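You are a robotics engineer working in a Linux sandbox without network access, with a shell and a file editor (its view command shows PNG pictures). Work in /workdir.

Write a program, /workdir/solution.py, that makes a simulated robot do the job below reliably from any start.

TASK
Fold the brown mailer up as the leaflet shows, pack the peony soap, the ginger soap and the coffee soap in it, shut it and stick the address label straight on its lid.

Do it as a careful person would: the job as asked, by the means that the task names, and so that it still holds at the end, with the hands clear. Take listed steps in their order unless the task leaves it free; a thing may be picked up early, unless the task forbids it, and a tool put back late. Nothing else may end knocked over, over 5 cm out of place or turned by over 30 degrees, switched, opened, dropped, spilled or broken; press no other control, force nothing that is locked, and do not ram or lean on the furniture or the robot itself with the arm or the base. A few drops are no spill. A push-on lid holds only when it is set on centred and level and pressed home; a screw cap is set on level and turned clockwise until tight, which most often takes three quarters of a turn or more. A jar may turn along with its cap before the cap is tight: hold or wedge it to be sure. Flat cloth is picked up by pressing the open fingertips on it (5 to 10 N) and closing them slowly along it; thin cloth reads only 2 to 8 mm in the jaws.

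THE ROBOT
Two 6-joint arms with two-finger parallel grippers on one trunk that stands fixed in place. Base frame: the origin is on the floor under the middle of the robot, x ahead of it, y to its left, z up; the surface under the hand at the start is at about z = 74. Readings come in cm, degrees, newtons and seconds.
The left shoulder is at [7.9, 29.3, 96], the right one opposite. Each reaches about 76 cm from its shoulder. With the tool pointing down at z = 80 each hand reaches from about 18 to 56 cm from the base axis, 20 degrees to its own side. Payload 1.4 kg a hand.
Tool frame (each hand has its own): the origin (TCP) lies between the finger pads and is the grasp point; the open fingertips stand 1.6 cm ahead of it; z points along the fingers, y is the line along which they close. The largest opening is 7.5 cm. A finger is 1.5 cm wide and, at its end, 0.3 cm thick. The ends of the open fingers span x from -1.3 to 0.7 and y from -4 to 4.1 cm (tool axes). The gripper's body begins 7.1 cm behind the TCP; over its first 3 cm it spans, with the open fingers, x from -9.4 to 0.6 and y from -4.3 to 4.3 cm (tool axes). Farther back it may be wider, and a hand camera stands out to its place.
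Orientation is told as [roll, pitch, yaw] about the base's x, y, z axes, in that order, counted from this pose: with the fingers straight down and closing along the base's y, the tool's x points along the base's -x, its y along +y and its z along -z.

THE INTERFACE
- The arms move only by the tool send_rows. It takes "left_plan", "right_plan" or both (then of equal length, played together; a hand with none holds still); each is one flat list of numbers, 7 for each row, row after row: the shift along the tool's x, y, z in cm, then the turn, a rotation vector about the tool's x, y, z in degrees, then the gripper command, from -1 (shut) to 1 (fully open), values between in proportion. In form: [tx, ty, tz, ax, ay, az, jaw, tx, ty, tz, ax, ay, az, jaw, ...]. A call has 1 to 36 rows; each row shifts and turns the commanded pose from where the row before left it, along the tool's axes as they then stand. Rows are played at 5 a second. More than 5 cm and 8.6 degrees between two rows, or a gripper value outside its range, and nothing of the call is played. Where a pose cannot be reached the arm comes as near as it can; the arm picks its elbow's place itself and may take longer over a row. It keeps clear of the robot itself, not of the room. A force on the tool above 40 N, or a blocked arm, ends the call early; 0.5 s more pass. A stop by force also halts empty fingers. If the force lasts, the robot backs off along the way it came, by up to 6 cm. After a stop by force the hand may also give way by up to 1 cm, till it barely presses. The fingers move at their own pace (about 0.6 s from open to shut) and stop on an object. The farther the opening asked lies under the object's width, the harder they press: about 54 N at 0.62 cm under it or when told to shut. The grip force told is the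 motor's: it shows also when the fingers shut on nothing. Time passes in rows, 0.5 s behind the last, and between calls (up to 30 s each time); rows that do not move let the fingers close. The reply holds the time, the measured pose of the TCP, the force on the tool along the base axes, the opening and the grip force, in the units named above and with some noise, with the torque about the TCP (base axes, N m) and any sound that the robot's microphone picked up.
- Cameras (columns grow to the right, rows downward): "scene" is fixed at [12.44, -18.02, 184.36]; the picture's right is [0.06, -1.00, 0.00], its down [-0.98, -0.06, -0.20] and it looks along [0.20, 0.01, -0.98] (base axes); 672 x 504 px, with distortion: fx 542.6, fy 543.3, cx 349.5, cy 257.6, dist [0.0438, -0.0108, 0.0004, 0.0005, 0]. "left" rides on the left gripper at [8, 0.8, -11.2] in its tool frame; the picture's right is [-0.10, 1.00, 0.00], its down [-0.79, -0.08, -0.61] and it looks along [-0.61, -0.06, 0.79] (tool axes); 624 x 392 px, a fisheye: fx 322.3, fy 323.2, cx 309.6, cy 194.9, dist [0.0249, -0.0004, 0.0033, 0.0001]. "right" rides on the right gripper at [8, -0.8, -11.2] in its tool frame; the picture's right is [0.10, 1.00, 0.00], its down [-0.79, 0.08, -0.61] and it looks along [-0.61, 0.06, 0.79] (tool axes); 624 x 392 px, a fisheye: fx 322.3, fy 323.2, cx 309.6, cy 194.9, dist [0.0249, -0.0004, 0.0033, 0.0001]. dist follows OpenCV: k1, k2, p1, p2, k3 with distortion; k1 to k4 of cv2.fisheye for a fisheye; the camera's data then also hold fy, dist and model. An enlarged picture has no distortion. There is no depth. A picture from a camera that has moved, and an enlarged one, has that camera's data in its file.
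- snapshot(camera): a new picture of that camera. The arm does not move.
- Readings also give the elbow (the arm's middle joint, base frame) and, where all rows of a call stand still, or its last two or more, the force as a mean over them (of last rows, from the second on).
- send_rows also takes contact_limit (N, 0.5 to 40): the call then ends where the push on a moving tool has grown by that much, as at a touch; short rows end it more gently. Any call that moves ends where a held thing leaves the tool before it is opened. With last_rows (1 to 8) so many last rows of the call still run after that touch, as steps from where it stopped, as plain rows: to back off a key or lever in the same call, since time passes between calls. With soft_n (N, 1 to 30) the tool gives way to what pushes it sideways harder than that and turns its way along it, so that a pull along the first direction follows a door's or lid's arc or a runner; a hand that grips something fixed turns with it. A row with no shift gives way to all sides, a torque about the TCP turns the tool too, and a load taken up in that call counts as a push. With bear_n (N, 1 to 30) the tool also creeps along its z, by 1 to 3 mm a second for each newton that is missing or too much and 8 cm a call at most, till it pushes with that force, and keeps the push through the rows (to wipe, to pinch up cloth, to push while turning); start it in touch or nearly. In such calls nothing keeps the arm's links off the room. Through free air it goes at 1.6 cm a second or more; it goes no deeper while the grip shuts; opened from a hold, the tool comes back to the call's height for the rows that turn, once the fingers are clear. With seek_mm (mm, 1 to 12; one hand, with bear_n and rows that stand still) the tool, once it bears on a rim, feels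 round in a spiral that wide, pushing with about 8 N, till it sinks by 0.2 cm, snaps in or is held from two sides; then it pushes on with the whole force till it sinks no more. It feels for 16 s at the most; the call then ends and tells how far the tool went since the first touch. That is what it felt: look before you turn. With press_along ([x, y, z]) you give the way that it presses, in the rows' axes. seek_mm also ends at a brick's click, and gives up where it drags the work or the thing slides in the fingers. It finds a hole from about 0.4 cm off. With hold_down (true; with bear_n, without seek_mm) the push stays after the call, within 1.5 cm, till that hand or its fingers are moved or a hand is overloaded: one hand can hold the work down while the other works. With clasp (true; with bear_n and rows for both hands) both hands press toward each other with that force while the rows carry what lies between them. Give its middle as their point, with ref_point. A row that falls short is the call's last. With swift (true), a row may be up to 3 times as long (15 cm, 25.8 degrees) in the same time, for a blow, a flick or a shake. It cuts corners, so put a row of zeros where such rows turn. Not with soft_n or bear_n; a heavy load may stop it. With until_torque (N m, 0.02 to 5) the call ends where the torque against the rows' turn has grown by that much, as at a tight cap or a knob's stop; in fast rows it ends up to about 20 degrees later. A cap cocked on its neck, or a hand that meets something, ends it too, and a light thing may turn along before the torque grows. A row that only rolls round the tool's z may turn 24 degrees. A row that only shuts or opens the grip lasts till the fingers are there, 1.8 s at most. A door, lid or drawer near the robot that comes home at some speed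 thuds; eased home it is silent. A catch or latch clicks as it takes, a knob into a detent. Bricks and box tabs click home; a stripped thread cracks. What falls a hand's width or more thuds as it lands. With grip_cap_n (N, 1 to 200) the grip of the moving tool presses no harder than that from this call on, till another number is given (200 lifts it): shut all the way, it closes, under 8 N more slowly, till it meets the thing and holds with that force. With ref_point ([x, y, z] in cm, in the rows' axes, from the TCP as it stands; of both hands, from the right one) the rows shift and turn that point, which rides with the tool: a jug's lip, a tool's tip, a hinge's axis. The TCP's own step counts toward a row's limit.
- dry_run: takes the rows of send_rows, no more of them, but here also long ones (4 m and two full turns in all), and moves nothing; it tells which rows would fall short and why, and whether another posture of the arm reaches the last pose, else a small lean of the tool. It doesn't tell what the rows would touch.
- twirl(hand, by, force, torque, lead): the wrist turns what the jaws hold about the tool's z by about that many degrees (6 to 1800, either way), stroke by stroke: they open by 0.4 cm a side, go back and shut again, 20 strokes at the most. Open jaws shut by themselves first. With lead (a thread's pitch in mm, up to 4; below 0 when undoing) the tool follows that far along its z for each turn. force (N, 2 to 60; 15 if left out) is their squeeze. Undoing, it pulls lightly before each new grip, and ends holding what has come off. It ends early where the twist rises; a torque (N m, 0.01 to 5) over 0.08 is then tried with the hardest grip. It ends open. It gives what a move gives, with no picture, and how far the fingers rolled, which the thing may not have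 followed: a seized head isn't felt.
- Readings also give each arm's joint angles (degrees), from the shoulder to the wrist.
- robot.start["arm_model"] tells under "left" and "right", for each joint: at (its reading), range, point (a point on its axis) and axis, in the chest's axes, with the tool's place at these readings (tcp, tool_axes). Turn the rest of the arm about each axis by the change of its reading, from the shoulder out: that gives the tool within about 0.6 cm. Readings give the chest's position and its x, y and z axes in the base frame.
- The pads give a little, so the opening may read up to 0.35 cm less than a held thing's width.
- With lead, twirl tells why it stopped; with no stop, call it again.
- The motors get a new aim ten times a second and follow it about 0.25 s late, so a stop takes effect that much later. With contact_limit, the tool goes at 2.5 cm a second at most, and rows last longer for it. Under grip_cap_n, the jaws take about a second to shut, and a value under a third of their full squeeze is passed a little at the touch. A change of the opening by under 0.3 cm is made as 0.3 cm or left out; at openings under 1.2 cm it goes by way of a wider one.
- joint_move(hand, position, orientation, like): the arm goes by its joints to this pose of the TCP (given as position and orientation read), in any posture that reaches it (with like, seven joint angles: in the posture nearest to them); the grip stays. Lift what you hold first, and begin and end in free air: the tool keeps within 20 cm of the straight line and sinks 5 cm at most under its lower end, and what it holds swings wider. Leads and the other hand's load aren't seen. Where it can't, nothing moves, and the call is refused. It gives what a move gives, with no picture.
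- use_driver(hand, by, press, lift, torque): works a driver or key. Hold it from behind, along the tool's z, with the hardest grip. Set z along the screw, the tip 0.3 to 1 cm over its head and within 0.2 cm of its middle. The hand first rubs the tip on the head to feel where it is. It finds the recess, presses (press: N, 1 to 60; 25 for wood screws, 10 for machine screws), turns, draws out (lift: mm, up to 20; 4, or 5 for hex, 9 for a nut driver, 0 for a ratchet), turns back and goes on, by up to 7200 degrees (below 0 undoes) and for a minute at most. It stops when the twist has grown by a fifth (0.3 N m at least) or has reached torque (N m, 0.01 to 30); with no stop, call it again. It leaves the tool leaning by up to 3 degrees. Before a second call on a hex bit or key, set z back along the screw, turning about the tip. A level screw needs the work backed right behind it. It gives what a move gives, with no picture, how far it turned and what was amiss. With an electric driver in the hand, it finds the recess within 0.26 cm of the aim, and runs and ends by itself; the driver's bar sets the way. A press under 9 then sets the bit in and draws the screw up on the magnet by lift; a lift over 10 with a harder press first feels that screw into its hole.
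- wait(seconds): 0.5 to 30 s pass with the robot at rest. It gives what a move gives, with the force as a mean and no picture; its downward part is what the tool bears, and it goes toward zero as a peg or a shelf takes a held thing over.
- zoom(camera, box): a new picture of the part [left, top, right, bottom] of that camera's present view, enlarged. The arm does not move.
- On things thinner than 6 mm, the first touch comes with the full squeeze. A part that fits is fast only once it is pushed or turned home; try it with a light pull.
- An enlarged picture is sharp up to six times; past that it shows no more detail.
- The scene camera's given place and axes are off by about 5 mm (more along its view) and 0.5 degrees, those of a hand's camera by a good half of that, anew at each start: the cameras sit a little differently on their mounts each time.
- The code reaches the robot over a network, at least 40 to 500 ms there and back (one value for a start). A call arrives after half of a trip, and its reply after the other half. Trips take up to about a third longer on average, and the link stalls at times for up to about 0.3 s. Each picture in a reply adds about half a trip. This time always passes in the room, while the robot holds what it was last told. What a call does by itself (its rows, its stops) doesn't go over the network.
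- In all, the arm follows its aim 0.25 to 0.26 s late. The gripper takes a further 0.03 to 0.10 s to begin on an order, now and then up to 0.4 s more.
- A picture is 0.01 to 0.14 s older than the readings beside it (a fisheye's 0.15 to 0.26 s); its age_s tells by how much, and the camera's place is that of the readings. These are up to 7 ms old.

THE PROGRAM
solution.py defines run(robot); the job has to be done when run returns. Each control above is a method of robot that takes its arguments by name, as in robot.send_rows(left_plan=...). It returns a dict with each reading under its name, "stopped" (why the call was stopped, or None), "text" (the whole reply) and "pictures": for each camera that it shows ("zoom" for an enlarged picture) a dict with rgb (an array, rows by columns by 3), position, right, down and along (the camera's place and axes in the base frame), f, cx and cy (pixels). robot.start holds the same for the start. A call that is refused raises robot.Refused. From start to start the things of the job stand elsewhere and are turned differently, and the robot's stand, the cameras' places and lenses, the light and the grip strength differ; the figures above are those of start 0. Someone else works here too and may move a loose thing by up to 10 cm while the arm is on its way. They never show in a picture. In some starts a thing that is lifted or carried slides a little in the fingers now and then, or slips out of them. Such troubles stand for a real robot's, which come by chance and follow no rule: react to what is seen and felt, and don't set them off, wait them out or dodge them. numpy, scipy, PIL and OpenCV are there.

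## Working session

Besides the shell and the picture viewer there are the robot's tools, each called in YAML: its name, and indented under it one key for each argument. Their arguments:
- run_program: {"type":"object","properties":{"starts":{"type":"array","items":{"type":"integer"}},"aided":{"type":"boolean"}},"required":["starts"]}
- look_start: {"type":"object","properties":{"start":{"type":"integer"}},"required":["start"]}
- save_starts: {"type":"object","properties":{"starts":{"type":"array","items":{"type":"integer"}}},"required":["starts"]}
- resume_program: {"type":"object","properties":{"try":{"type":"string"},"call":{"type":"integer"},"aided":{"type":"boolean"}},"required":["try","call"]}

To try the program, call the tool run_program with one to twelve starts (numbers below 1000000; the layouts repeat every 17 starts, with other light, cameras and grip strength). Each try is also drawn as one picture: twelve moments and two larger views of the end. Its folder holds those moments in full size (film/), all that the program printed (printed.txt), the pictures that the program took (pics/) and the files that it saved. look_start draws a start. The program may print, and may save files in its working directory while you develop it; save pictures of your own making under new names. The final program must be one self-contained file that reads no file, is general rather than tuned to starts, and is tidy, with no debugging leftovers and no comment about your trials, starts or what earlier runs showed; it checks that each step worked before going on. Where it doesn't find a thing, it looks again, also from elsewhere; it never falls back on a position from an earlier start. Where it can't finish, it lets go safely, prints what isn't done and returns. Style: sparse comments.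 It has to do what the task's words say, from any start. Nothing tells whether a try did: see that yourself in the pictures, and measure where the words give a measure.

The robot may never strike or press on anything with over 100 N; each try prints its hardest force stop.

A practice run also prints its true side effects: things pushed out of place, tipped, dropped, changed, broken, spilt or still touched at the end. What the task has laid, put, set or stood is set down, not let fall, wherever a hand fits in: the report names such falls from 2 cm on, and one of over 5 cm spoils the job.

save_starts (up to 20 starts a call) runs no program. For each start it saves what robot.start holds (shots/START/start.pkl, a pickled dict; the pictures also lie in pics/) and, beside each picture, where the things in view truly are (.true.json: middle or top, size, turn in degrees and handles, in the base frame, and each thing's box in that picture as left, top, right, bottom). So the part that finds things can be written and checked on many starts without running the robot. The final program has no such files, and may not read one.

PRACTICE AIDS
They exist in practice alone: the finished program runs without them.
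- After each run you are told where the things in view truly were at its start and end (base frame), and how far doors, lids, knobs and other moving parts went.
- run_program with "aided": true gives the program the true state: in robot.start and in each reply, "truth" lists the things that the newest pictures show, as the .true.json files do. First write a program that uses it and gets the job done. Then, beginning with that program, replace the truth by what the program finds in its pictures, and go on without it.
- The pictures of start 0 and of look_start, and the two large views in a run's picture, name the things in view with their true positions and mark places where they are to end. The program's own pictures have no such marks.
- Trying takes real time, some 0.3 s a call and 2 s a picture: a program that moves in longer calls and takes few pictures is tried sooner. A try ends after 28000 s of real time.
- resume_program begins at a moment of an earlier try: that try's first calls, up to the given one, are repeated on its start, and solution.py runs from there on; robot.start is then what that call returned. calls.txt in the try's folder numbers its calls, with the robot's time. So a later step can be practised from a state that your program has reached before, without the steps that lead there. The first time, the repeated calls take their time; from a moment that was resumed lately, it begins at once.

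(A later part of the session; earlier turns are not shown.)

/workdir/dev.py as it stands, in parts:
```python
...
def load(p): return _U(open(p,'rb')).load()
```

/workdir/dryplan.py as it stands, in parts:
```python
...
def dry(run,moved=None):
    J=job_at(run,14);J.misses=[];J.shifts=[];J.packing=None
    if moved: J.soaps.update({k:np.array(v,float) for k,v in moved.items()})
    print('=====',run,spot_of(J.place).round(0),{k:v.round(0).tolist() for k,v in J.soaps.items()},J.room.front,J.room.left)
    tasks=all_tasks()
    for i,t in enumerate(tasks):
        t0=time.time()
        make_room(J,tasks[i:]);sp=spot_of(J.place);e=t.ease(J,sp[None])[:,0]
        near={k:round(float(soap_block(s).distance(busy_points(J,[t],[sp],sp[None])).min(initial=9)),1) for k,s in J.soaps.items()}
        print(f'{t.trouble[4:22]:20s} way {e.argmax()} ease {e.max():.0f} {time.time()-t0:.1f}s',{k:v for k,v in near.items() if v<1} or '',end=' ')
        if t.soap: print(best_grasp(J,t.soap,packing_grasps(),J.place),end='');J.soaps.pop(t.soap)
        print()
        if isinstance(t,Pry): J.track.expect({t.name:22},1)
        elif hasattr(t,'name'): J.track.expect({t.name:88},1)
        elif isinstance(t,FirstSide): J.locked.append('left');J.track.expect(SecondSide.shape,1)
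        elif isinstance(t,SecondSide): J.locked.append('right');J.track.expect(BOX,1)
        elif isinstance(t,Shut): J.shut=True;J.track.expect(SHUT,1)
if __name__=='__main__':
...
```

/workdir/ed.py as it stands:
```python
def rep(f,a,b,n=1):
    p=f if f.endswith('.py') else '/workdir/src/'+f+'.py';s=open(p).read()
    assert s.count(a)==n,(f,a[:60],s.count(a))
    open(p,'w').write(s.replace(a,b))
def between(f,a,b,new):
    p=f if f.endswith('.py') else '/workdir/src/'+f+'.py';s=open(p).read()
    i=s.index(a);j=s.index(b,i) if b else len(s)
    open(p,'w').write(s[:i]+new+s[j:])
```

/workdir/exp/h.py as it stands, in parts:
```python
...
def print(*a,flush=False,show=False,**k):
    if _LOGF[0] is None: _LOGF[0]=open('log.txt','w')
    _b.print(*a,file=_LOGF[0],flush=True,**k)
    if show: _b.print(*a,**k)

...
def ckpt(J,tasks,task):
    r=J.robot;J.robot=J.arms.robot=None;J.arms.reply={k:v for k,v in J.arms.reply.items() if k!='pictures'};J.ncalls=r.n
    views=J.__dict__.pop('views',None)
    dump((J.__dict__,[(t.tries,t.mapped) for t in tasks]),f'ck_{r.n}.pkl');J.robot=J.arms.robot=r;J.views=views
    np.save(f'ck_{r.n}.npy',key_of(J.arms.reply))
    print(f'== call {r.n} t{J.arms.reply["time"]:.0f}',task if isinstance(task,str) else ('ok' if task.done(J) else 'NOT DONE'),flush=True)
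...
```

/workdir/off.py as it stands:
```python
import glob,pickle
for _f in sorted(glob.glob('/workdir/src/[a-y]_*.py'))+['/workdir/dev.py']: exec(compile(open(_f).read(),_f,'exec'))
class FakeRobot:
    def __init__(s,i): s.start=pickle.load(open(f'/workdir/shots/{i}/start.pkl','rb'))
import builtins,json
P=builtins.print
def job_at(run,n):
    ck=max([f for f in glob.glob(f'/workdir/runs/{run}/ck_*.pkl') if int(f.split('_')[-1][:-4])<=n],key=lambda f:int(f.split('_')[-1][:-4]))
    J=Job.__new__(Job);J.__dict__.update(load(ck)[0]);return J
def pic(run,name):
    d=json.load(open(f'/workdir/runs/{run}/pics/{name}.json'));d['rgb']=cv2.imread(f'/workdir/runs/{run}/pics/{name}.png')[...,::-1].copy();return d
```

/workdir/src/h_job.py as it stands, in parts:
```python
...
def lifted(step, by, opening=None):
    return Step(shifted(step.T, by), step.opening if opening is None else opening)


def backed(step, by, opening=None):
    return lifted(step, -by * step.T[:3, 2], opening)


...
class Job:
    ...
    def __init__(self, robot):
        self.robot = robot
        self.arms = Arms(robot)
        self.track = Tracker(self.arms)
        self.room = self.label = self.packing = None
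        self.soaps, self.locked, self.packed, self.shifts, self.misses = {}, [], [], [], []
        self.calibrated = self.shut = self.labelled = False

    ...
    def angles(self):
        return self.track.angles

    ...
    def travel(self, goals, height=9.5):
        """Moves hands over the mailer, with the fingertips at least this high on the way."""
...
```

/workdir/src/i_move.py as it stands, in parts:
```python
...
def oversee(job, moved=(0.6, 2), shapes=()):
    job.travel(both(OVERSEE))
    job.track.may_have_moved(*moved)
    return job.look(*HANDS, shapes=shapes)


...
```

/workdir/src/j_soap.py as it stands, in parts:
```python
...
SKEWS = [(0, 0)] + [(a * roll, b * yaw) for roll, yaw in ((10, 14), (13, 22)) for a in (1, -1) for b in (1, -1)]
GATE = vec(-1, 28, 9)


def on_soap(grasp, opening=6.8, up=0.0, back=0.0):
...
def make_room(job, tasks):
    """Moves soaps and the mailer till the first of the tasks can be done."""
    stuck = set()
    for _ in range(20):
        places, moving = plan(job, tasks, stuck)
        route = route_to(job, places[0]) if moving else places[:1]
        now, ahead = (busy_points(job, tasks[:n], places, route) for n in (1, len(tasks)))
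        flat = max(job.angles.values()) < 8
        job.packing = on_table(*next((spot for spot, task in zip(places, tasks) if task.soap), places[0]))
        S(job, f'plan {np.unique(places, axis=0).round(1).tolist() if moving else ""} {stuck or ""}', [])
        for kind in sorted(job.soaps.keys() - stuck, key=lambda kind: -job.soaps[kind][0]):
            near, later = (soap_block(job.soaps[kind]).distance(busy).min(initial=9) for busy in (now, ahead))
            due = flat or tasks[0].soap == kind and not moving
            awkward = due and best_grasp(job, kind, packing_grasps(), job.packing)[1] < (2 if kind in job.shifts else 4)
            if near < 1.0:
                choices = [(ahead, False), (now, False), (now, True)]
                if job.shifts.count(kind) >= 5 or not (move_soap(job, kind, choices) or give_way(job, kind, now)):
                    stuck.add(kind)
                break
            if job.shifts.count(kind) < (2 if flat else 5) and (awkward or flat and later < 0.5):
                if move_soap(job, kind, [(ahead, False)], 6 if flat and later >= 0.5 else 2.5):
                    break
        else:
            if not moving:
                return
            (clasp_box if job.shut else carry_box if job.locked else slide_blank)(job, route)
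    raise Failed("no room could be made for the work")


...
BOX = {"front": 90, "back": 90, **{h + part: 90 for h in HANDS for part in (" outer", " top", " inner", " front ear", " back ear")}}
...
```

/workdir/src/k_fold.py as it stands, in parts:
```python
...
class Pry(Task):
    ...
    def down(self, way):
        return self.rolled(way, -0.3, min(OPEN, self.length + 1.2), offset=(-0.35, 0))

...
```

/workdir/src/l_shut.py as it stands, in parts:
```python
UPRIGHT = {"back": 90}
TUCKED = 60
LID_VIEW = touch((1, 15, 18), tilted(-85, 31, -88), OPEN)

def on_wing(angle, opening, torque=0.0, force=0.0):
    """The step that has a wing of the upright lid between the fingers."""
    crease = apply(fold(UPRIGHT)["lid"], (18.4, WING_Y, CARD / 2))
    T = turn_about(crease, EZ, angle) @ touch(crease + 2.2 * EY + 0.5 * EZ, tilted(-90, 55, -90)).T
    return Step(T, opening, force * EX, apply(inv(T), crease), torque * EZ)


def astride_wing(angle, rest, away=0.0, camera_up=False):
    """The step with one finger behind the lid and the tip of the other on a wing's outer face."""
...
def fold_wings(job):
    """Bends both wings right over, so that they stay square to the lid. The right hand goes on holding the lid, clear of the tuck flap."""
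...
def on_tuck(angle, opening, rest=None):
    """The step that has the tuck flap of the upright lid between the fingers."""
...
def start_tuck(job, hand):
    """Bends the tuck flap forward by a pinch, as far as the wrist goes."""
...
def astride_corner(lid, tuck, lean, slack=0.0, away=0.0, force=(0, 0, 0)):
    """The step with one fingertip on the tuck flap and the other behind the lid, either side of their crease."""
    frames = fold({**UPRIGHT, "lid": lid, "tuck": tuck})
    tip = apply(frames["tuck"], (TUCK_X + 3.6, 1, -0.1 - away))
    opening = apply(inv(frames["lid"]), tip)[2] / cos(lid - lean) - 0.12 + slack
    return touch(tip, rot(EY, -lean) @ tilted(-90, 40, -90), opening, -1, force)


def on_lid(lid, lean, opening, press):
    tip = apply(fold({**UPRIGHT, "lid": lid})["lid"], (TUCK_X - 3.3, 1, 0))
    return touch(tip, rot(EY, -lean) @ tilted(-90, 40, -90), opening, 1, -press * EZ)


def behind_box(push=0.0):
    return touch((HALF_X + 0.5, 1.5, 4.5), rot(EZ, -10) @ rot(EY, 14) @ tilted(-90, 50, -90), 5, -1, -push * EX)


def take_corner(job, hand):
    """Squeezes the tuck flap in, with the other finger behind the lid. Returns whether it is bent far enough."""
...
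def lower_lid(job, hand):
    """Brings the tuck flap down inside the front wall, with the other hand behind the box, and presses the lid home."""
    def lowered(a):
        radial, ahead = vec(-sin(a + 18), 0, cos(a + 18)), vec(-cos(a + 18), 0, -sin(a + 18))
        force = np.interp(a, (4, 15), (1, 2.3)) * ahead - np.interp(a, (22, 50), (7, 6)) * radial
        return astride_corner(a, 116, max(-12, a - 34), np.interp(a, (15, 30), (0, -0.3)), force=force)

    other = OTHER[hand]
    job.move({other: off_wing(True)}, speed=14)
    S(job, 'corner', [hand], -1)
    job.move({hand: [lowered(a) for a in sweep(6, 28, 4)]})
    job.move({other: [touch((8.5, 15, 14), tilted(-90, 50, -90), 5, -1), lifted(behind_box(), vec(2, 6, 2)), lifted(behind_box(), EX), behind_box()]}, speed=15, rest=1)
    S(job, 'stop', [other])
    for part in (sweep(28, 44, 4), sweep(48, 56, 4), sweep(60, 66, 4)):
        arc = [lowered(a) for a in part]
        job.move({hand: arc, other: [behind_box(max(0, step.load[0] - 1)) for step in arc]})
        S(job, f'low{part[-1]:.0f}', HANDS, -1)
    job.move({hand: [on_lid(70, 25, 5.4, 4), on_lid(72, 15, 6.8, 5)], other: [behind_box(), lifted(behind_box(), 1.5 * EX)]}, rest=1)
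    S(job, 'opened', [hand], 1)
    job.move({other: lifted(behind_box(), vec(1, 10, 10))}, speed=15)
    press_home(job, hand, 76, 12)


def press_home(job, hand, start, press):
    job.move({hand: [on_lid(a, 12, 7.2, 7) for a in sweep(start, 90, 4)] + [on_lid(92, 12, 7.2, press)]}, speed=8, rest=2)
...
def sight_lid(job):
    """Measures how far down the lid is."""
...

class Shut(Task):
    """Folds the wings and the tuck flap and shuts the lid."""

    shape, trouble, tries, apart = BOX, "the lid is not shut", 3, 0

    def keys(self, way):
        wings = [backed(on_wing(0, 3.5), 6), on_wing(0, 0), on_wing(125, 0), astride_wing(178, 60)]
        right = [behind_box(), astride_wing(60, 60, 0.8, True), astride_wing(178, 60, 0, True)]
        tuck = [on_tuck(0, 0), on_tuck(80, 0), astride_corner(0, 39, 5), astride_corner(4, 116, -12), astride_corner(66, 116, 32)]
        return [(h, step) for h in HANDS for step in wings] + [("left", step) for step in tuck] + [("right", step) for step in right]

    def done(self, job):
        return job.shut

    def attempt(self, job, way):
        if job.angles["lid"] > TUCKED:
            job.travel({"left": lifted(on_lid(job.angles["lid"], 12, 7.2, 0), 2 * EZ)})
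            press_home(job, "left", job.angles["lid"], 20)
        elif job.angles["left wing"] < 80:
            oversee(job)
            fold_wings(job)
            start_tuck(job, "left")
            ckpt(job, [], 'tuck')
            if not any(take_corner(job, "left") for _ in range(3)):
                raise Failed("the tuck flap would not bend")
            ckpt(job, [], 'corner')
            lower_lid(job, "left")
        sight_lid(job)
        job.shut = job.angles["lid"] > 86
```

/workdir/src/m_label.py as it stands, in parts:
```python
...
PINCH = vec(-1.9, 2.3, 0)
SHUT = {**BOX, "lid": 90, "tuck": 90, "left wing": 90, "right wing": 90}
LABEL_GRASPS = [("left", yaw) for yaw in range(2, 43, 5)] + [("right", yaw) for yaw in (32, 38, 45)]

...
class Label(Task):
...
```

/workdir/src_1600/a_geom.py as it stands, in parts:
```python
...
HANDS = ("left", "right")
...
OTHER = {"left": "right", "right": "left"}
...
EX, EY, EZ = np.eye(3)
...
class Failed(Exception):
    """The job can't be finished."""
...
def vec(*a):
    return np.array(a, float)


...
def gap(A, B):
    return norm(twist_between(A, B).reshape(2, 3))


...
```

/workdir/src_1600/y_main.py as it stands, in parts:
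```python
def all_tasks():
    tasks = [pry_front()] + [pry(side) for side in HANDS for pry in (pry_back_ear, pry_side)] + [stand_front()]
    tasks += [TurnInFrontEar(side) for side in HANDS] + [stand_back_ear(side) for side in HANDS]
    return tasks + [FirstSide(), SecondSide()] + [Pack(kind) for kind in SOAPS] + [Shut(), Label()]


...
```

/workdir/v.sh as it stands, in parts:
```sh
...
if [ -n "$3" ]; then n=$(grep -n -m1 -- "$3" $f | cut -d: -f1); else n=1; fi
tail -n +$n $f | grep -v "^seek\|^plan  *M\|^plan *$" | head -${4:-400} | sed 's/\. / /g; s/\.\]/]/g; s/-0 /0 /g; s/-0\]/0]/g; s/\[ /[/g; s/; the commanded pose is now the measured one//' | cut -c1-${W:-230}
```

```bash
cd /workdir && for d in runs/08[6-9]_* runs/09*; do grep -E "^(low66|opened|pressed)" $d/log.txt 2>/dev/null | sed -E 's/ r\[.*\] w[0-9.]* M/ M/' | cut -c1-135 | sed "s|^|${d:5} |"; done
```

```text
086_start3 low66 l[-4.5 1.3 8.1] e[0.2 0.3 0.1][ 1. -1. 0.] x[ 7. -3. -5.] w3.8 g5 M[ 0.6 -0.2] -1 L69 
086_start3 opened l[-0.6 1.4 9.8] e[1.2 0.4 0.2][ 1. -2. 1.] x[-5. 2. 1.] w6.9 M[-0.7 -0. ] 2 L64 T104 
086_start3 pressed l[-2.3 2.3 6.6] e[-0. 1.3 -0.1][3. 0. 2.] x[ 2. -4. -18.] w7.2 M[-1.7 0.5] 3 L92 T88 
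087_start0 low66 l[-4.3 1.5 8.1] e[0.4 0.5 0.1][1. 1. 1.] x[ 12. -7. -13.] w3.8 g3 M[ 1.4 -0.7] -1 L68 
087_start0 opened l[-1.8 1.7 9. ] e[ 0. 0.7 -0.5][1. 1. 1.] x[-0. -1. -4.] w6.8 M[ 0.4 -0.7] -2 L76 T100 
087_start0 pressed l[-3.5 2.4 6.4] e[-1.2 1.4 -0.4][3. 3. 1.] x[ 6. -7. -24.] w7.2 M[ 0.3 -0.6] -2 L92 T88 
087_start1 low66 l[-4.5 2. 7.6] e[ 0.2 1. -0.3][2. 0. 1.] x[ 8. -4. -6.] w3.8 M[0.9 0.2] -5 L71 
087_start1 opened l[-1.2 1.8 9.4] e[ 0.7 0.8 -0.2][ 2. -1. 1.] x[-2. -1. -4.] w6.8 M[0.2 0.2] -6 T102 
087_start1 pressed l[-3.4 2.5 6.1] e[-1.2 1.5 -0.7][3. 3. 1.] x[ 6. -7. -21.] w7.2 M[-0.3 0.4] -5 L92 T88 
087_start4 low66 l[-4.2 1.6 8. ] e[0.6 0.6 0.1][ 2. -1. 1.] x[ 7. -4. -6.] w3.8 g4 M[ 1.3 -0.1] -1 L68 
087_start4 opened l[-0.6 1.2 10. ] e[1.3 0.2 0.4][ 1. -2. 1.] x[-4. 1. -2.] w6.8 M[-0.2 -0. ] 1 L63 T104 
087_start4 pressed l[-3.1 2.1 6.4] e[-0.8 1.1 -0.4][2. 2. 1.] x[ 5. -5. -20.] w7.2 M[-0.5 -0. ] 1 L92 T88 
087_start6 low66 l[-4.1 1.2 8.5] e[0.6 0.2 0.6][ 1. -1. 1.] x[ 9. -5. -9.] w3.9 g4 M[ 1. -0.7] -2 L64 
087_start6 opened l[-0.1 1.4 10.4] e[1.8 0.4 0.9][ 0. -4. 2.] x[-4. 0. -3.] w6.8 g2 M[ 0.6 -0.6] -4 L61 T105 
087_start6 pressed l[-2.5 2.6 6.5] e[-0.2 1.6 -0.2][3. 1. 2.] x[ 3. -6. -20.] w7.2 M[-0.1 -0.3] -3 L92 T88 
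088_start2 low66 l[-4. 1.1 8.3] e[0.7 0.1 0.4][ 0. -0. 0.] x[ 8. -3. -7.] w3.8 g3 M[ 1. -0.4] -3 L66 
088_start2 opened l[-1.4 1.7 9.1] e[ 0.4 0.7 -0.5][2. 1. 1.] x[ 0. -1. -5.] w6.8 M[-0.3 0. ] -3 L74 T102 
088_start2 pressed l[-2.9 2.4 6.3] e[-0.6 1.4 -0.4][3. 2. 1.] x[ 6. -7. -26.] w7.2 M[-0.8 0.1] -2 L92 T88 
088_start5 low66 l[-4.4 1.3 8.1] e[0.4 0.3 0.2][ 1. -1. 0.] x[ 6. -2. -4.] w3.9 g4 M[1.2 0. ] 1 L66 
088_start5 opened l[-0.4 1.2 10.2] e[1.4 0.2 0.7][ 0. -3. 2.] x[-3. -0. -5.] w6.8 M[0.8 0. ] -1 L63 rw103 T105 
088_start5 pressed l[-3.1 2.5 6.2] e[-0.8 1.5 -0.5][3. 2. 2.] x[ 6. -8. -23.] w7.2 M[-0.7 1. ] -1 L92 T88 
089_start12 low66 l[-4.5 1.7 7.7] e[ 0.2 0.7 -0.3][ 2. -0. 1.] x[ 7. -3. -4.] w3.7 g4 M[ 1.5 -0.2] -1 L72 
089_start12 opened l[-0.9 1.7 9.4] e[ 1. 0.7 -0.2][ 1. -1. 2.] x[-3. 0. -3.] w6.8 M[-0.6 -0.2] -2 L67 T104 
089_start12 pressed l[-2.7 2.3 6.6] e[-0.4 1.3 -0.2][2. 1. 1.] x[ 5. -6. -21.] w7.2 M[-1.3 0.2] -1 L92 T88 
089_start7 low66 l[-4. 1.4 8.5] e[0.7 0.4 0.6][ 1. -2. 1.] x[ 9. -5. -9.] w3.9 g6 M[ 1.2 -0.2] -1 L64 
089_start7 opened l[-0.4 1.4 9.9] e[1.4 0.4 0.4][ 1. -2. 2.] x[-3. 1. -3.] w6.9 M[ 0.5 -0.2] -3 L66 T104 
089_start7 pressed l[-2.8 2.4 6.3] e[-0.5 1.4 -0.4][3. 2. 1.] x[ 4. -6. -20.] w7.1 M[-0.8 0.3] -1 L92 T88 
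089_start8 low66 l[-4.2 1.5 8.4] e[0.6 0.5 0.5][ 1. -1. 1.] x[ 11. -7. -11.] w3.9 g7 M[ 1.4 -0.3] 0 L64 
089_start8 opened l[-0.1 1.4 10.4] e[1.7 0.4 0.8][ 0. -3. 2.] x[-2. -1. -5.] w6.8 M[ 0.8 -0.3] -2 L61 rw103 T104 
089_start8 pressed l[-2.6 2.4 6.5] e[-0.3 1.4 -0.3][3. 1. 2.] x[ 4. -6. -20.] w7.2 M[-0.3 0.5] -2 L92 T88 
091_start10 low66 l[-4. 1.6 8.3] e[0.8 0.6 0.4][ 1. -2. 1.] x[ 8. -5. -8.] w3.8 g4 M[ 1.3 -0.2] -0 L65 
091_start10 opened l[-0.8 1.6 9.5] e[ 1. 0.6 -0.1][ 1. -1. 1.] x[-3. 1. -2.] w6.8 M[ 0.6 -0.2] -2 L72 T103 
091_start10 pressed l[-0.7 1.2 8.1] e[1.6 0.2 1.3][ 0. -4. 2.] x[ 0. -3. -16.] w7.3 M[ 0.6 -0.2] -2 L79 T99 
091_start10 pressed l[-3.4 2.5 5.9] e[-1.1 1.5 -0.9][3. 3. 1.] x[ 2. -4. -26.] w7.2 M[ 1.1 -0.5] 1 L92 T88 
091_start11 low66 l[-4.7 1.4 8. ] e[0. 0.4 0. ][ 1. -0. 0.] x[ 8. -4. -7.] w3.8 g5 M[ 0.3 -0.1] -2 L67 
091_start11 opened l[-0.6 1.3 10.1] e[1.3 0.3 0.5][ 1. -2. 2.] x[-2. -1. -6.] w6.8 M[-0.5 -0.1] -3 F88 L62 T104 
091_start11 pressed l[-3. 2.5 6.3] e[-0.7 1.5 -0.5][3. 2. 1.] x[ 6. -7. -22.] w7.2 M[-1.5 0.5] -3 L92 T88 
091_start9 low66 l[-4.3 1.6 8.1] e[0.4 0.6 0.2][ 1. -0. 1.] x[ 9. -5. -7.] w3.8 M[0.8 0.1] -1 L67 
091_start9 opened l[-0.9 1.7 9.7] e[0.9 0.7 0.1][ 1. -1. 2.] x[-0. -2. -6.] w6.8 M[0.2 0.2] -2 L69 T104 
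091_start9 pressed l[-1.2 1.1 8. ] e[1.1 0.1 1.3][-0. -2. 2.] x[ 4. -6. -21.] w7.2 M[ 0.4 -0.3] -0 L79 T99 
091_start9 pressed l[-3.7 2.2 5.9] e[-1.4 1.2 -0.9][3. 3. 0.] x[ 4. -4. -27.] w7.2 M[ 1.1 -0.8] -0  
093_start13 low66 l[-4.6 1.4 8. ] e[0.2 0.4 0.1][ 1. -1. 0.] x[ 8. -4. -7.] w3.8 g5 M[ 0.6 -0.2] -0 L68 
093_start13 opened l[-0.6 1.4 9.9] e[1.2 0.4 0.3][ 1. -2. 2.] x[-3. 0. -3.] w6.9 M[ 0.2 -0.1] -1 T104 
093_start13 pressed l[-3. 2.3 6.3] e[-0.6 1.3 -0.5][3. 2. 1.] x[ 4. -5. -20.] w7.2 M[-0.7 0.3] -1 L92 T88 
093_start14 low66 l[-5. 1.4 7.7] e[-0.3 0.4 -0.3][ 2. 0. -0.] x[ 7. -2. -5.] w3.8 g6 M[0.4 0.1] -1 L70 
093_start14 opened l[-0.8 1.2 9.8] e[1. 0.2 0.2][ 1. -2. 1.] x[-5. 2. 0.] w6.8 M[-0.7 0.1] -2 L63 rw103 T104 
093_start14 pressed l[-1.5 1.2 7.6] e[0.8 0.2 0.9][ 0. -2. 1.] x[ 1. -2. -15.] w7.2 M[-1. 0.2] -1 L79 T99 
093_start15 low66 l[-4.4 2.1 7.4] e[ 0.3 1.1 -0.5][ 3. -1. 1.] x[ 6. -3. -4.] w3.7 g4 M[1.4 0.2] -1 L73 
093_start15 opened l[-1.1 1.8 9.1] e[ 0.7 0.8 -0.5][ 2. -1. 2.] x[-2. -0. -3.] w6.8 M[-1.2 0.1] -1 F88 L70 T102 
093_start15 pressed l[-1.3 1.9 7.5] e[1. 0.9 0.7][ 1. -1. 3.] x[ 4. -6. -21.] w7.2 M[-1.4 0.2] 0 L77 
093_start15 pressed l[-0.8 0.1 8.9] e[ 0.7 -0.1 0.5][-1. -1. 1.] x[-1. -0. -1.] w7.2 M[ 1.7 -0.7] -0 L79 T98 
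093_start16 low66 l[-4.3 1.5 7.8] e[ 0.4 0.5 -0.2][ 1. -1. 1.] x[3. 1. 0.] w3.8 M[ 1. -0.] -0 L70 T113 
093_start16 opened l[-0.8 1.9 9.2] e[ 1. 0.9 -0.3][ 1. -1. 2.] x[-3. 1. -2.] w6.8 M[0.6 0. ] -2 L73 T102 
093_start16 pressed l[-2.7 2.6 6.4] e[-0.4 1.6 -0.3][3. 2. 2.] x[ 4. -6. -21.] w7.2 M[0.5 0. ] -2 L92 T88 
```

```bash
cd /workdir && cat > locks.py <<'E'
import glob,re,sys
for f in sorted(glob.glob('runs/*/log.txt')):
    if f[5:8]<sys.argv[1]: continue
    out='';L=open(f).read().split('\n')
    for i,l in enumerate(L):
        m=re.match(r'\* the (\w+) side did not lock way (\d) ease (\S+) at (\[.*?\])',l)
        if m: out+=f'\n{f[5:-8]} {m[1][0]} {[round(float(x)) for x in m[4][1:-1].split()]} '
        if l.startswith('felt'): out+=' |'
        if l.startswith('press '):
            st=re.search(r'row (\d+) \(\w+ hand\): (the arm was b|the force|the held)',l)
            t=re.search(r'tab (\S+) (\S+) \[\S+, (\S+),',L[i+1])
            F=re.search(r'x\[(.*?)\]',l)[1].split()[-1]
            out+=f" {l[6]}{'' if not st else st[2][4].upper()+st[1]}:{F}({t[1]},{t[3][:2]})" if t else f' {l[6]}?'
    if out: print(out[1:])
E
python3 locks.py 086 | cut -c1-420
```

```text
086_start0 l [40, -2, -3] 
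086_start0 l [40, -1, -4]  l? l? l? l? l?
086_start0 l [40, -2, -4] 
086_start3 l [41, 8, -13]  l?
086_start3 r [43, 20, 0]  r? r? r?
086_start4 l [40, 3, -3]  l?
086_start4 r [41, 8, -5]  r?
086_start6 l [41, 6, -6] 
086_start6 l [40, 6, -5] 
086_start6 l [41, 6, -5] 
087_start0 l [40, -2, -2]  l?
087_start0 r [39, 4, -1]  r? r? r? r? r? r?
087_start1 l [40, 1, -1]  l? l? l? l? l? l? l? l? l?
087_start1 r [43, 0, -23]  r?
087_start4 l [40, 6, 1]  l?
087_start4 r [40, 8, -1]  r?
087_start6 l [40, 7, -10]  l?
087_start6 r [44, 15, -20]  r?
088_start12 l [38, -1, -5]  | l:-21.(9.83,68) l:-24.(9.89,68) l:-23.(10.01,68) l:-26.(10.14,83)
088_start12 r [40, 10, 4]  | r:-0.(10.15,81)
088_start2 l [39, 12, -8]  | l:-27.(9.94,68) l:-29.(9.94,68) l:-27.(10.14,81)
088_start2 r [39, 24, 5]  | r:-1.(10.06,68) r:-1.(9.98,67) r:-1.(10.14,85)
088_start5 l [39, 12, -5]  | l:-25.(10.15,75)
088_start5 r [41, 24, 0]  | r:-0.(10.12,86)
089_start12 l [40, 2, -2]  | l:-25.(10.02,68) l:-26.(10.02,69) l:-22.(10.02,68) l:-1.(10.13,89)
089_start12 r [41, 10, 4]  | r:-0.(10.15,87)
089_start7 l [42, 7, -8]  | l:-29.(10.14,82)
089_start7 r [43, 14, -5]  | r:-18.(10.13,90)
089_start8 l [42, 8, -10]  | l:-27.(10.15,80)
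089_start8 r [44, 14, -20]  | r:-0.(10.14,82)
091_start10 l [39, -1, -2]  | l:-26.(10.15,86)
091_start10 r [40, 8, 4]  | r:-19.(10.15,80) l:-28.(10.14,89)
091_start11 l [39, 10, -5]  | l:-4.(10.14,65) l:-4.(10.01,68) l:-4.(9.99,69) l:-2.(10.15,74)
091_start11 r [42, 20, 0]  | r:-1.(10.11,90) l:-29.(10.14,89)
091_start14 l [42, 9, -14] 
091_start9 l [40, 8, -11]  | l:-26.(10.15,67) l:-26.(9.99,68) l:-26.(10.15,76)
091_start9 r [44, 16, -20]  | r:-0.(10.15,78) l:-22.(10.15,89)
093_start13 l [40, 2, -8]  | l:-26.(10.12,69) l:-24.(10.02,69) l:-27.(9.93,69) l:-27.(10.15,79)
093_start13 r [41, 2, -9]  | r:-19.(10.14,90) l:-30.(10.14,89)
093_start14 l [42, 8, -13]  | l:-27.(10.14,67) l:-28.(9.86,69) l:-1.(10.15,80)
093_start14 r [44, 24, 10]  | r:-1.(10.03,67) r:-0.(10.11,69) r:-1.(10.01,69) r:-1.(10.14,69) r:-1.(10.00,69) | r:-1.(10.09,68) r:-0.(9.95,69) r:-2.(10.15,69) r:-0.(10.13,69) r:-0.(10.16,71) | r:-1.(10.13,69) r:-0.(10.14,69) r:-0.(10.03,69) r:-1.(10.08,69) r:-1.(10.01,69) l:-26.(10.14,89)
093_start14 r [44, 24, 10]  | r:-0.(10.15,87) l:-28.(10.14,91)
093_start15 l [40, 8, -12]  | l:-26.(10.15,80)
093_start15 r [42, 20, 0]  | r:-1.(10.14,65) r:-0.(10.09,69) r:-0.(10.02,69) r:-0.(10.10,89) l:-26.(10.14,89)
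093_start16 l [41, 2, -1]  | l:-21.(10.05,91)
093_start16 r [37, 14, 15]  | r:-1.(10.15,86) l:-1.(10.14,88)
```

```bash
cd /workdir; sed -n '/the right side did not lock way/,/== call 542/p' runs/093_start14/log.txt | grep -v '!!' | sed 's/|stopped in row/|/; s/the commanded pose is now the measured one//; s/(right hand): //' | cut -c1-170 | head -48
```

```text
* the right side did not lock way 0 ease 6 at [43.74 23.91 9.65] M[0.3 0.1] 0  
wall l[ 2.1 10.5 2.7] e[-0.3 -0.1 0.1][0. 0. 0.] x[ 5. -0. -5.] w0.9 g56 M[0.3 0.1] 0 li93 
  look401 0.63 [43.7 24.   9.9] [0.3 0.1 0.1] li90/93 rfe96/92
seek 0.57 0.57 M[0.3 0.1] 0  
arc r[1.8 8.2 9.3] e[-0.1 -0.6 1.1][-2. -1. -1.] x[ 3. -4. -4.] w4.4 M[0.3 0.1] 0 rbe91 ri52 ro90 rt12 
roll r[2.4 6.2 4.3] e[ 0.1 -0.6 0. ][-1. -0. -1.] x[-1. -1. -3.] w4.4 M[0.3 0.2] 1 ri123 
roll r[2.4 9.1 3.1] e[-0.1 -0.7 1.1][-1. -1. -1.] x[ 2. 0. -7.] w1.4 g5 M[0.3 0.2] 1 rfe90 ri126 rt47 
felt r[2.4 9.6 2.6] e[ 0. -0.5 0.9][-0. -1. -1.] x[ 3. -0. -7.] w0.8 g52 M[0.3 0.2] 1 ri123 rt57 
press r[ 2.4 10.1 2.3] e[0.1 0. 0.3][-0. -0. 0.] x[ 0. -0. -1.] w1.1 M[ 0.4 -0.5] 0 ri112 rt67 
      tab 10.03 0.79 [90.4, 67.3, 111.6]
release r[2.4 9.7 2.3] e[ 0.2 -0. 0.3][-0. -0. 0.] x[ 0. -0. -1.] w1.4 M[ 0.5 -0.5] 0 ri107 
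press r[ 2.5 10.2 2.3] e[0.2 0. 0.3][-0. -0. 0.] x[ 0. -0. -0.] w1.0 M[ 0.5 -0.5] 0 ri110 rt69 
      tab 10.11 0.77 [90.0, 69.2, 110.5]
release r[2.6 9.8 2.4] e[0.3 0. 0.5][-0. -1. 0.] x[ 0. -0. -1.] w1.4 M[ 0.5 -0.5] 0 ri106 
press r[ 2.6 10.2 2.4] e[ 0.3 -0.1 0.6][-0. -1. 0.] x[ 0. -0. -1.] w1.0 g5 M[ 0.5 -0.5] -1 ri110 
      tab 10.01 0.77 [89.9, 69.2, 109.6]
release r[2.6 9.8 2.5] e[0.3 0.1 0.4][ 0. -0. 0.] x[ 0. -0. -1.] w1.4 M[ 0.6 -0.5] -1 rt66 
press r[ 2.5 10.2 2.3] e[0.1 0. 0.3][-0. -0. 0.] x[ 0. -0. -1.] w0.9 M[ 0.6 -0.5] -1 rt69 
      tab 10.14 0.77 [90.0, 69.4, 110.6]
release r[2.5 9.8 2.4] e[ 0.2 -0. 0.3][-0. -0. 0.] x[ 0. -0. -1.] w1.4 M[ 0.6 -0.5] -1 ri106 
press r[ 2.5 10.1 2.4] e[ 0.3 -0. 0.5][-0. -1. 0.] x[ 0. -0. -1.] w1.0 M[ 0.6 -0.5] -1 ri110 
      tab 10.00 0.77 [89.9, 69.1, 109.6]
release r[2.5 9.8 2.4] e[ 0.3 -0.1 0.5][-0. -1. 0.] x[ 0. -0. -1.] w1.4 M[ 0.6 -0.5] -1 ri106 
  look443 0.66 [44.  24.4  9.7] [ 0.3 -0.2  0.3] li90/93 rt43/40 ri67/71
seek 0.37 0.38 M[ 0.2 -0.2] 0 ri71 rt40 
arc r[1.5 8.6 8.1] e[-0.4 -0.2 -0.1][-0. -0. -1.] x[ 1. -3. -2.] w4.4 M[ 0.2 -0.2] 0 rbe89 ro82 
roll r[1.5 6.6 3.1] e[-0.8 -0.1 -1.2][ 0. 2. -1.] x[-1. -0. -1.] w4.4 M[ 0.2 -0.2] 0 ri95 ro87 rt50 
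roll r[1.6 9.5 2.1] e[-0.9 -0.3 0.1][ 0. 1. -1.] x[ 3. -0. -6.] w1.3 M[ 0.2 -0.2] 0 ri108 ro90 rt69 
felt r[1.7 9.9 2. ] e[-0.8 -0.2 0.3][ 0. 1. -1.] x[ 4. -1. -6.] w0.9 g38 M[ 0.2 -0.2] 1 ri111 
press r[ 2.7 10.1 2.4] e[0.2 0.1 0.3][-0. -0. 0.] x[ 0. -1. -1.] w1.0 M[ 1.2 -0.4] -1  
      tab 10.09 0.77 [90.0, 68.9, 110.6]
release r[2.8 9.7 2.5] e[0.2 0. 0.3][-0. -0. 0.] x[ 0. -0. -1.] w1.4 M[ 1.2 -0.4] -1 ri106 
press r[ 2.7 10. 2.5] e[0.2 0.1 0.3][-0. -0. 0.] x[-0. -0. -0.] w1.1 g4 M[ 1.3 -0.4] -1 ri109 
      tab 9.95 0.77 [89.9, 69.4, 108.9]
release r[2.8 9.8 2.5] e[0.3 0. 0.3][-0. -0. 0.] x[ 0. -0. -1.] w1.4 M[ 1.3 -0.4] -1 ri106 
press r[ 2.7 10.1 2.4] e[0.1 0. 0.3][-0. -0. 0.] x[ 1. -0. -2.] w1.0 g3 M[ 1.3 -0.4] -1 ri111 
      tab 10.15 0.77 [90.0, 69.3, 110.7]
release r[2.7 9.7 2.4] e[0.2 0. 0.2][-0. -0. 0.] x[-0. -0. -0.] w1.4 M[ 1.3 -0.4] -1 ri106 
press r[ 2.7 10.2 2.4] e[0.2 0.1 0.3][-0. -0. 0.] x[-0. -0. -0.] w0.9 M[ 1.2 -0.4] -1 ri111 
      tab 10.13 0.77 [90.0, 69.3, 110.6]
release r[2.8 9.7 2.4] e[0.2 0. 0.2][-0. -0. 0.] x[ 0. -0. -0.] w1.4 M[ 1.3 -0.4] -1 ri106 
press r[ 2.8 10.2 2.4] e[0.1 0.1 0.1][-0. -0. 0.] x[-0. 0. -0.] w0.8 g55 M[ 1.3 -0.4] -1 ri109 rt72 
      tab 10.16 0.74 [90.0, 71.6, 108.6]
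release r[2.8 9.7 2.5] e[0.2 0. 0.3][-0. -0. 0.] x[-0. -0. -0.] w1.4 M[ 1.3 -0.4] -1 ri106 rt69 
  look489 0.68 [44.1 24.2  9.4] [ 0.2 -0.2  0.6] li90/93 ri67/71
seek 0.48 0.48 M[ 0.2 -0.3] 1 ri71 rt41 
arc r[1.6 8.6 8. ] e[-0.3 -0.2 -0.2][-0. 0. -1.] x[ 2. -3. -3.] w4.4 M[0.4 0.1] 1 ro78 
roll r[1.3 6.3 3. ] e[-1. -0.4 -1.3][-0. 2. -1.] x[-1. 0. -0.] w4.4 M[0.4 0.1] 1 ri94 ro87 rt51 
```

```bash
cd /workdir && cat > /tmp/t5.py <<'E'
exec(open('/workdir/off.py').read())
print=P
rows=[]
for f in sorted(glob.glob('/workdir/runs/09[13]*/log.pkl'))+sorted(glob.glob('/workdir/runs/089*/log.pkl')):
    L=pickle.load(open(f,'rb'))
    for k,e in enumerate(L):
        for h in HANDS:
            g=gap(e[h]['aim'],e[h]['read'])
            b='blocked' in e['text'] and f'({h} hand)' in e['text']
            if b or g[0]>5.5: rows.append((round(g[0],1),round(g[1]),b,h[0],f.split('/')[3],k,np.round(e[h]['f']).tolist(),round(e[h]['w'],1),'click' in e['text']))
free=sorted([r for r in rows if not r[2]])
print(len(free),*free[-14:],sep='\n')
bl=sorted([r for r in rows if r[2]])
print(len(bl),*bl[::4],sep='\n')
E
python3 /tmp/t5.py | sed 's/np.float64//g'
```

```text
1213
((15.6), 29, False, 'l', '089_start12', 162, [-1.0, -2.0, 31.0], 1.0, False)
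((15.6), 29, False, 'l', '093_start15', 162, [1.0, -3.0, 28.0], 1.0, True)
((15.7), 29, False, 'l', '093_start13', 175, [-3.0, -0.0, 31.0], 1.1, False)
((15.8), 30, False, 'l', '093_start14', 266, [-2.0, -2.0, 29.0], 1.1, False)
((15.9), 28, False, 'l', '091_start9', 195, [-0.0, -2.0, 32.0], 1.1, False)
((15.9), 29, False, 'l', '091_start9', 159, [1.0, -6.0, 30.0], 0.9, False)
((15.9), 30, False, 'l', '093_start14', 264, [-1.0, -7.0, 27.0], 0.9, False)
((16.0), 29, False, 'l', '089_start12', 164, [-1.0, 0.0, 31.0], 1.1, False)
((16.1), 29, False, 'r', '091_start10', 192, [1.0, 3.0, 28.0], 0.9, True)
((17.3), 24, False, 'r', '093_start14', 115, [-1.0, -2.0, 5.0], 5.0, False)
((18.8), 26, False, 'r', '091_start14', 85, [-0.0, 0.0, 3.0], 5.0, False)
((21.1), 33, False, 'r', '093_start15', 210, [-2.0, -1.0, 4.0], 1.0, False)
((23.0), 34, False, 'r', '093_start14', 440, [-3.0, -4.0, 3.0], 1.0, False)
((24.2), 35, False, 'r', '093_start14', 366, [-2.0, -4.0, 2.0], 0.8, False)
54
((11.6), 17, True, 'r', '091_start9', 189, [1.0, 2.0, 5.0], 1.3, True)
((16.1), 31, True, 'l', '091_start11', 154, [0.0, 1.0, 4.0], 1.3, False)
((17.6), 31, True, 'r', '089_start12', 194, [-0.0, 1.0, 6.0], 1.0, True)
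((18.8), 27, True, 'r', '091_start11', 190, [4.0, 6.0, 5.0], 1.4, False)
((19.9), 31, True, 'r', '093_start15', 198, [1.0, 2.0, 7.0], 1.4, False)
((21.0), 33, True, 'r', '093_start15', 204, [0.0, 0.0, 6.0], 1.4, False)
((22.7), 33, True, 'r', '093_start14', 393, [3.0, 4.0, 7.0], 1.4, False)
((22.8), 32, True, 'r', '093_start14', 389, [2.0, -1.0, 5.0], 1.0, False)
((22.8), 33, True, 'r', '093_start14', 382, [0.0, 0.0, 5.0], 1.0, False)
((23.6), 34, True, 'r', '093_start14', 402, [-1.0, -1.0, 4.0], 1.1, False)
((23.9), 34, True, 'r', '093_start14', 365, [-0.0, 0.0, 5.0], 0.8, False)
((24.0), 34, True, 'r', '093_start14', 408, [-0.0, -2.0, 4.0], 1.1, False)
((24.0), 36, True, 'r', '093_start14', 317, [3.0, 4.0, 5.0], 1.4, False)
((24.1), 36, True, 'r', '093_start14', 361, [2.0, 2.0, 4.0], 1.4, False)
```

```bash
cd /workdir && cat > /tmp/e1.py <<'E'
exec(open('/workdir/ed.py').read())
rep('l_shut','''    press_home(job, hand, 76, 12)


def press_home(job, hand, start, press):''','''    press_home(job, hand, 76)


def press_home(job, hand, start, press=20):''')
between('l_shut','class Shut(Task):','','''class TuckIn(Task):
    """Folds the wings and the tuck flap and brings the lid down."""

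    shape, trouble, tries, apart = BOX, "the lid is not tucked in", 1, 0

    def keys(self, way):
        wings = [backed(on_wing(0, 3.5), 6), on_wing(0, 0), on_wing(125, 0), astride_wing(178, 60)]
        right = [behind_box(), astride_wing(60, 60, 0.8, True), astride_wing(178, 60, 0, True)]
        tuck = [on_tuck(0, 0), on_tuck(80, 0), astride_corner(0, 39, 5), astride_corner(4, 116, -12), astride_corner(66, 116, 32)]
        return [(h, step) for h in HANDS for step in wings] + [("left", step) for step in tuck] + [("right", step) for step in right]

    def done(self, job):
        return job.angles["lid"] > TUCKED

    def attempt(self, job, way):
        oversee(job)
        fold_wings(job)
        start_tuck(job, "left")
        ckpt(job, [], 'tuck')
        if not any(take_corner(job, "left") for _ in range(3)):
            raise Failed("the tuck flap would not bend")
        ckpt(job, [], 'corner')
        lower_lid(job, "left")
        sight_lid(job)


class PressLid(Task):
    """Presses home a lid that has stuck on its way down."""

    shape, trouble, ways = SHUT, "the lid is not shut", HANDS

    def keys(self, hand):
        return [(hand, step) for step in (lifted(on_lid(70, 12, 7.2, 0), 2 * EZ), lifted(on_lid(92, 12, 7.2, 0), -2 * EX))]

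    def done(self, job):
        return job.angles["lid"] > 86

    def attempt(self, job, hand):
        job.travel({hand: lifted(on_lid(job.angles["lid"], 12, 7.2, 0), 2 * EZ), OTHER[hand]: LID_VIEW})
        press_home(job, hand, job.angles["lid"], 26 - 2 * self.tries)
        sight_lid(job)
''')
rep('l_shut','TUCKED = 60\n','SHUT = {**BOX, "lid": 90, "tuck": 90, "left wing": 90, "right wing": 90}\n')
rep('m_label','SHUT = {**BOX, "lid": 90, "tuck": 90, "left wing": 90, "right wing": 90}\n','')
rep('j_soap','GATE = vec(-1, 28, 9)\n','GATE = vec(-1, 28, 9)\nTUCKED = 60\n')
rep('j_soap','(clasp_box if job.shut else','(clasp_box if job.angles["lid"] > TUCKED else')
rep('h_job','self.calibrated = self.shut = self.labelled = False','self.calibrated = self.labelled = False')
rep('y_main','[Shut(), Label()]','[TuckIn(), PressLid(), Label()]')
rep('/workdir/dryplan.py','isinstance(t,Shut): J.shut=True;','isinstance(t,TuckIn): ')
E
python3 /tmp/e1.py; grep -n "job.shut\|\.shut" src/*.py; sed -n '/^class Tracker/,$p' src/e_track.py
```

```text
class Tracker:
    """Kalman filter over the mailer's place and creases and the errors of the arms and cameras."""

    PLACE, ANGLES, OWN = slice(0, 6), slice(6, 22), 22
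    BLOCK = {"left": slice(22, 52), "right": slice(52, 82), "scene": slice(82, 88)}

    def __init__(self, arms):
        self.arms = arms
        self.place = on_table(0, 0, 0)
        self.angles = dict.fromkeys(CREASES, 0.0)
        self.scene_error = np.zeros(6)
        self.cov = np.diag(np.r_[2, 2, 0.01, 0.01, 0.01, 4, [0.1] * 16, Arm.SPREAD, Arm.SPREAD, [0.5] * 3, [0.4] * 3] ** 2)
        self.seen_from = {h: arms[h].q for h in HANDS}
        for hand in HANDS:
            q = arms[hand].kin.solve(pose((38, 12 * SIDE[hand], 82), TOOL_DOWN))[0]
            slopes = np.zeros((3, len(self.cov)))
            slopes[:, self.BLOCK[hand]][:, :24] = arms[hand].model(q, 0.0, True)[1][:3]
            self.measure(slopes, np.zeros(3), 0.45)

    def measure(self, slopes, surprise, sigma):
        gain = self.cov @ slopes.T @ np.linalg.inv(slopes @ self.cov @ slopes.T + sigma ** 2 * np.eye(len(slopes)))
        self.shift(gain @ surprise)
        self.cov -= gain @ slopes @ self.cov

    def shift(self, d):
        self.place = nudged(self.place, d[self.PLACE])
        self.angles = {name: self.angles[name] + x for name, x in zip(CREASES, d[self.ANGLES])}
        self.scene_error += d[self.BLOCK["scene"]]
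        for hand in HANDS:
            self.arms[hand].error += d[self.BLOCK[hand]]

    def kept(self):
        return copy.deepcopy((self.place, self.angles, self.cov, self.scene_error, self.seen_from, [self.arms[h].error for h in HANDS]))

    def restore(self, kept):
        self.place, self.angles, self.cov, self.scene_error, self.seen_from, errors = copy.deepcopy(kept)
        for hand, error in zip(HANDS, errors):
            self.arms[hand].error = error

    def forget(self, k, sigma):
        self.cov[k, :] = self.cov[:, k] = 0
        self.cov[k, k] = sigma ** 2

    def expect(self, angles, sigma):
        for name, angle in angles.items():
            self.angles[name] = float(angle)
            self.forget(6 + CREASES.index(name), sigma)

    def may_have_moved(self, far, turn):
        self.cov[[0, 1, 5], [0, 1, 5]] += vec(far, far, turn) ** 2

    def age(self, hand):
        """The part of an arm's error that its model doesn't cover fades as the arm moves on."""
        arm, first = self.arms[hand], self.BLOCK[hand].start
        k = np.arange(first, first + 30)[Arm.PASSING]
        keep = 0.9 * np.exp(-norm(arm.q - self.seen_from[hand]) / 60)
        arm.error[Arm.PASSING] *= keep
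        self.cov[k, :] *= keep
        self.cov[:, k] *= keep
        self.cov[k, k] += (1 - keep ** 2) * Arm.SPREAD[Arm.PASSING] ** 2
        self.seen_from[hand] = arm.q

    def fit_mount(self, hand, views):
        """Places the hand's camera by where the open fingertips appear in its pictures."""
        arm, cam = self.arms[hand], views[0].camera
        columns = np.arange(len(self.cov))[self.BLOCK[hand]][Arm.MOUNT]
        for tip in (vec(0.6, 3.98, 1.6), vec(0.6, -3.98, 1.6)):
            def pixel(change):
                return cam.pixels(apply(inv(nudged(arm.eye, arm.error[Arm.MOUNT] + change)), tip))

            found = [find_fingertip(view.camera.rgb, pixel(0)) for view in views]
            found = [uv for uv in found if uv is not None and norm(uv - pixel(0)) < 17]
            if found:
                slopes = np.zeros((2, len(self.cov)))
                slopes[:, columns] = np.transpose([(pixel(0.01 * e) - pixel(0)) / 0.01 for e in np.eye(6)])
                self.measure(slopes, np.median(found, axis=0) - pixel(0), 0.8)

    def camera_pose(self, view):
        if view.source == "scene":
            return nudged(view.given, self.scene_error), np.eye(6)
        return self.arms[view.source].camera_pose(view.q)

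    def fit(self, views, shapes=()):
        """Brings the estimate in line with the pictures, in that one of several shapes which they bear out best.

        Returns the share of the expected edges that was found.
        """
        for hand in {view.source for view in views} & set(HANDS):
            self.age(hand)
        G = [np.eye(self.OWN, len(self.cov))]
        poses = []
        for view in views:
            T, slopes = self.camera_pose(view)
            G.append(np.zeros((6, len(self.cov))))
            G[-1][:, self.BLOCK[view.source]] = slopes
            poses.append(T)
            view.camera.T = T
            view.mask_robot(self.arms, norm(T[:3, 3] - self.place[:3, 3]) + 12)
        G = np.vstack(G)
        if shapes:
            self.expect(shapes[0], 3)
            doubtful = np.any([CARRIES[:, CREASES.index(name)] for name in shapes[0]], axis=0)
            y = self.align(views, poses, G @ self.cov @ G.T + 1e-4 * np.eye(len(G)), doubtful)[0]
            place = nudged(self.place, y[self.PLACE])
            angles = {name: self.angles[name] + x for name, x in zip(CREASES, y[self.ANGLES])}
            self.scores = [sum(support(view, place, {**angles, **shape}) for view in views) for shape in shapes]
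            self.expect(shapes[np.argmax(self.scores)], 3)
        prior = G @ self.cov @ G.T + 1e-4 * np.eye(len(G))
        y, info, found = self.align(views, poses, prior)
        gain = self.cov @ G.T @ np.linalg.inv(prior)
        self.shift(gain @ y)
        targets = [nudged(T, d) for T, d in zip(poses, y[self.OWN:].reshape(-1, 6))]
        left = [twist_between(self.camera_pose(view)[0], T) for view, T in zip(views, targets)]
        self.shift(gain @ np.concatenate([np.zeros(self.OWN), *left]))
        self.cov -= gain @ (prior - np.linalg.inv(info)) @ gain.T
        self.cov = (self.cov + self.cov.T) / 2
        for view in views:
            view.camera.T = self.camera_pose(view)[0]
        return found

    def align(self, views, poses, prior, ignored=np.zeros(len(NAMES), bool)):
        y, stiff = np.zeros(len(prior)), np.linalg.inv(prior)
        for trust in (1, 0.8, 0.6, 0.4, 0.25, 0.12, 0.05, 0, 0):
            place = nudged(self.place, y[self.PLACE])
            angles = {name: self.angles[name] + x for name, x in zip(CREASES, y[self.ANGLES])}
            rows = []
            for k, (view, T) in enumerate(zip(views, poses)):
                own = slice(self.OWN + 6 * k, self.OWN + 6 * k + 6)
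                view.camera.T = nudged(T, y[own])
                uv, normal, slopes, against_card, index = visible_edges(view.camera, place, angles)
                if not len(uv):
                    continue
                J = np.zeros((len(uv), len(y)))
                J[:, :self.OWN], J[:, own] = slopes[:, :self.OWN], slopes[:, self.OWN:]
                spread = np.minimum(trust * np.sqrt(dot(J @ prior, J)), 22) + 1.3
                offsets, strength = edge_strength(view, uv, normal, against_card, np.ceil(2.2 * spread.max()))
                peaks = strength * (strength >= ndimage.maximum_filter1d(strength, 3, axis=1))
                score = np.minimum(peaks, 1.2) * np.exp(-0.35 * (offsets / spread[:, None]) ** 2)
                best = np.argmax(score * (np.abs(offsets) < 2.2 * spread[:, None]), axis=1)
                n = np.arange(len(uv))
                a, b, c = (strength[n, np.clip(best + i, 0, len(offsets) - 1)] for i in (-1, 0, 1))
                d = offsets[best] + 0.25 * np.clip((c - a) / np.maximum(2 * b - a - c, 1e-6), -1, 1)
                weight = np.clip((peaks[n, best] - 0.2) / 0.6, 0, 1) * (np.abs(d) < 2.2 * spread)
                free = (view.along(view.hidden, uv, normal, np.zeros(1))[:, 0] == 0) & ~ignored[EDGE_PANEL[index]]
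                rows.append((J[free], d[free], weight[free], spread[free]))
                view.last = uv[free], normal[free], d[free], weight[free]
            if not rows:
                return 0 * y, stiff, 0.0
            J, d, weight, spread = (np.concatenate(part) for part in zip(*rows))
            step = np.zeros(len(y))
            for _ in range(6):
                w = weight / (1 + ((d - J @ step) / (0.6 * spread)) ** 2) / (spread + 0.5) ** 2
                info = stiff + J.T @ (J * w[:, None])
                step = np.linalg.solve(info, J.T @ (w * d) - stiff @ y)
            y += step
        return y, info, np.sum((weight > 0.2) & (np.abs(d - J @ step) < 1.5)) / max(1, len(d))
```

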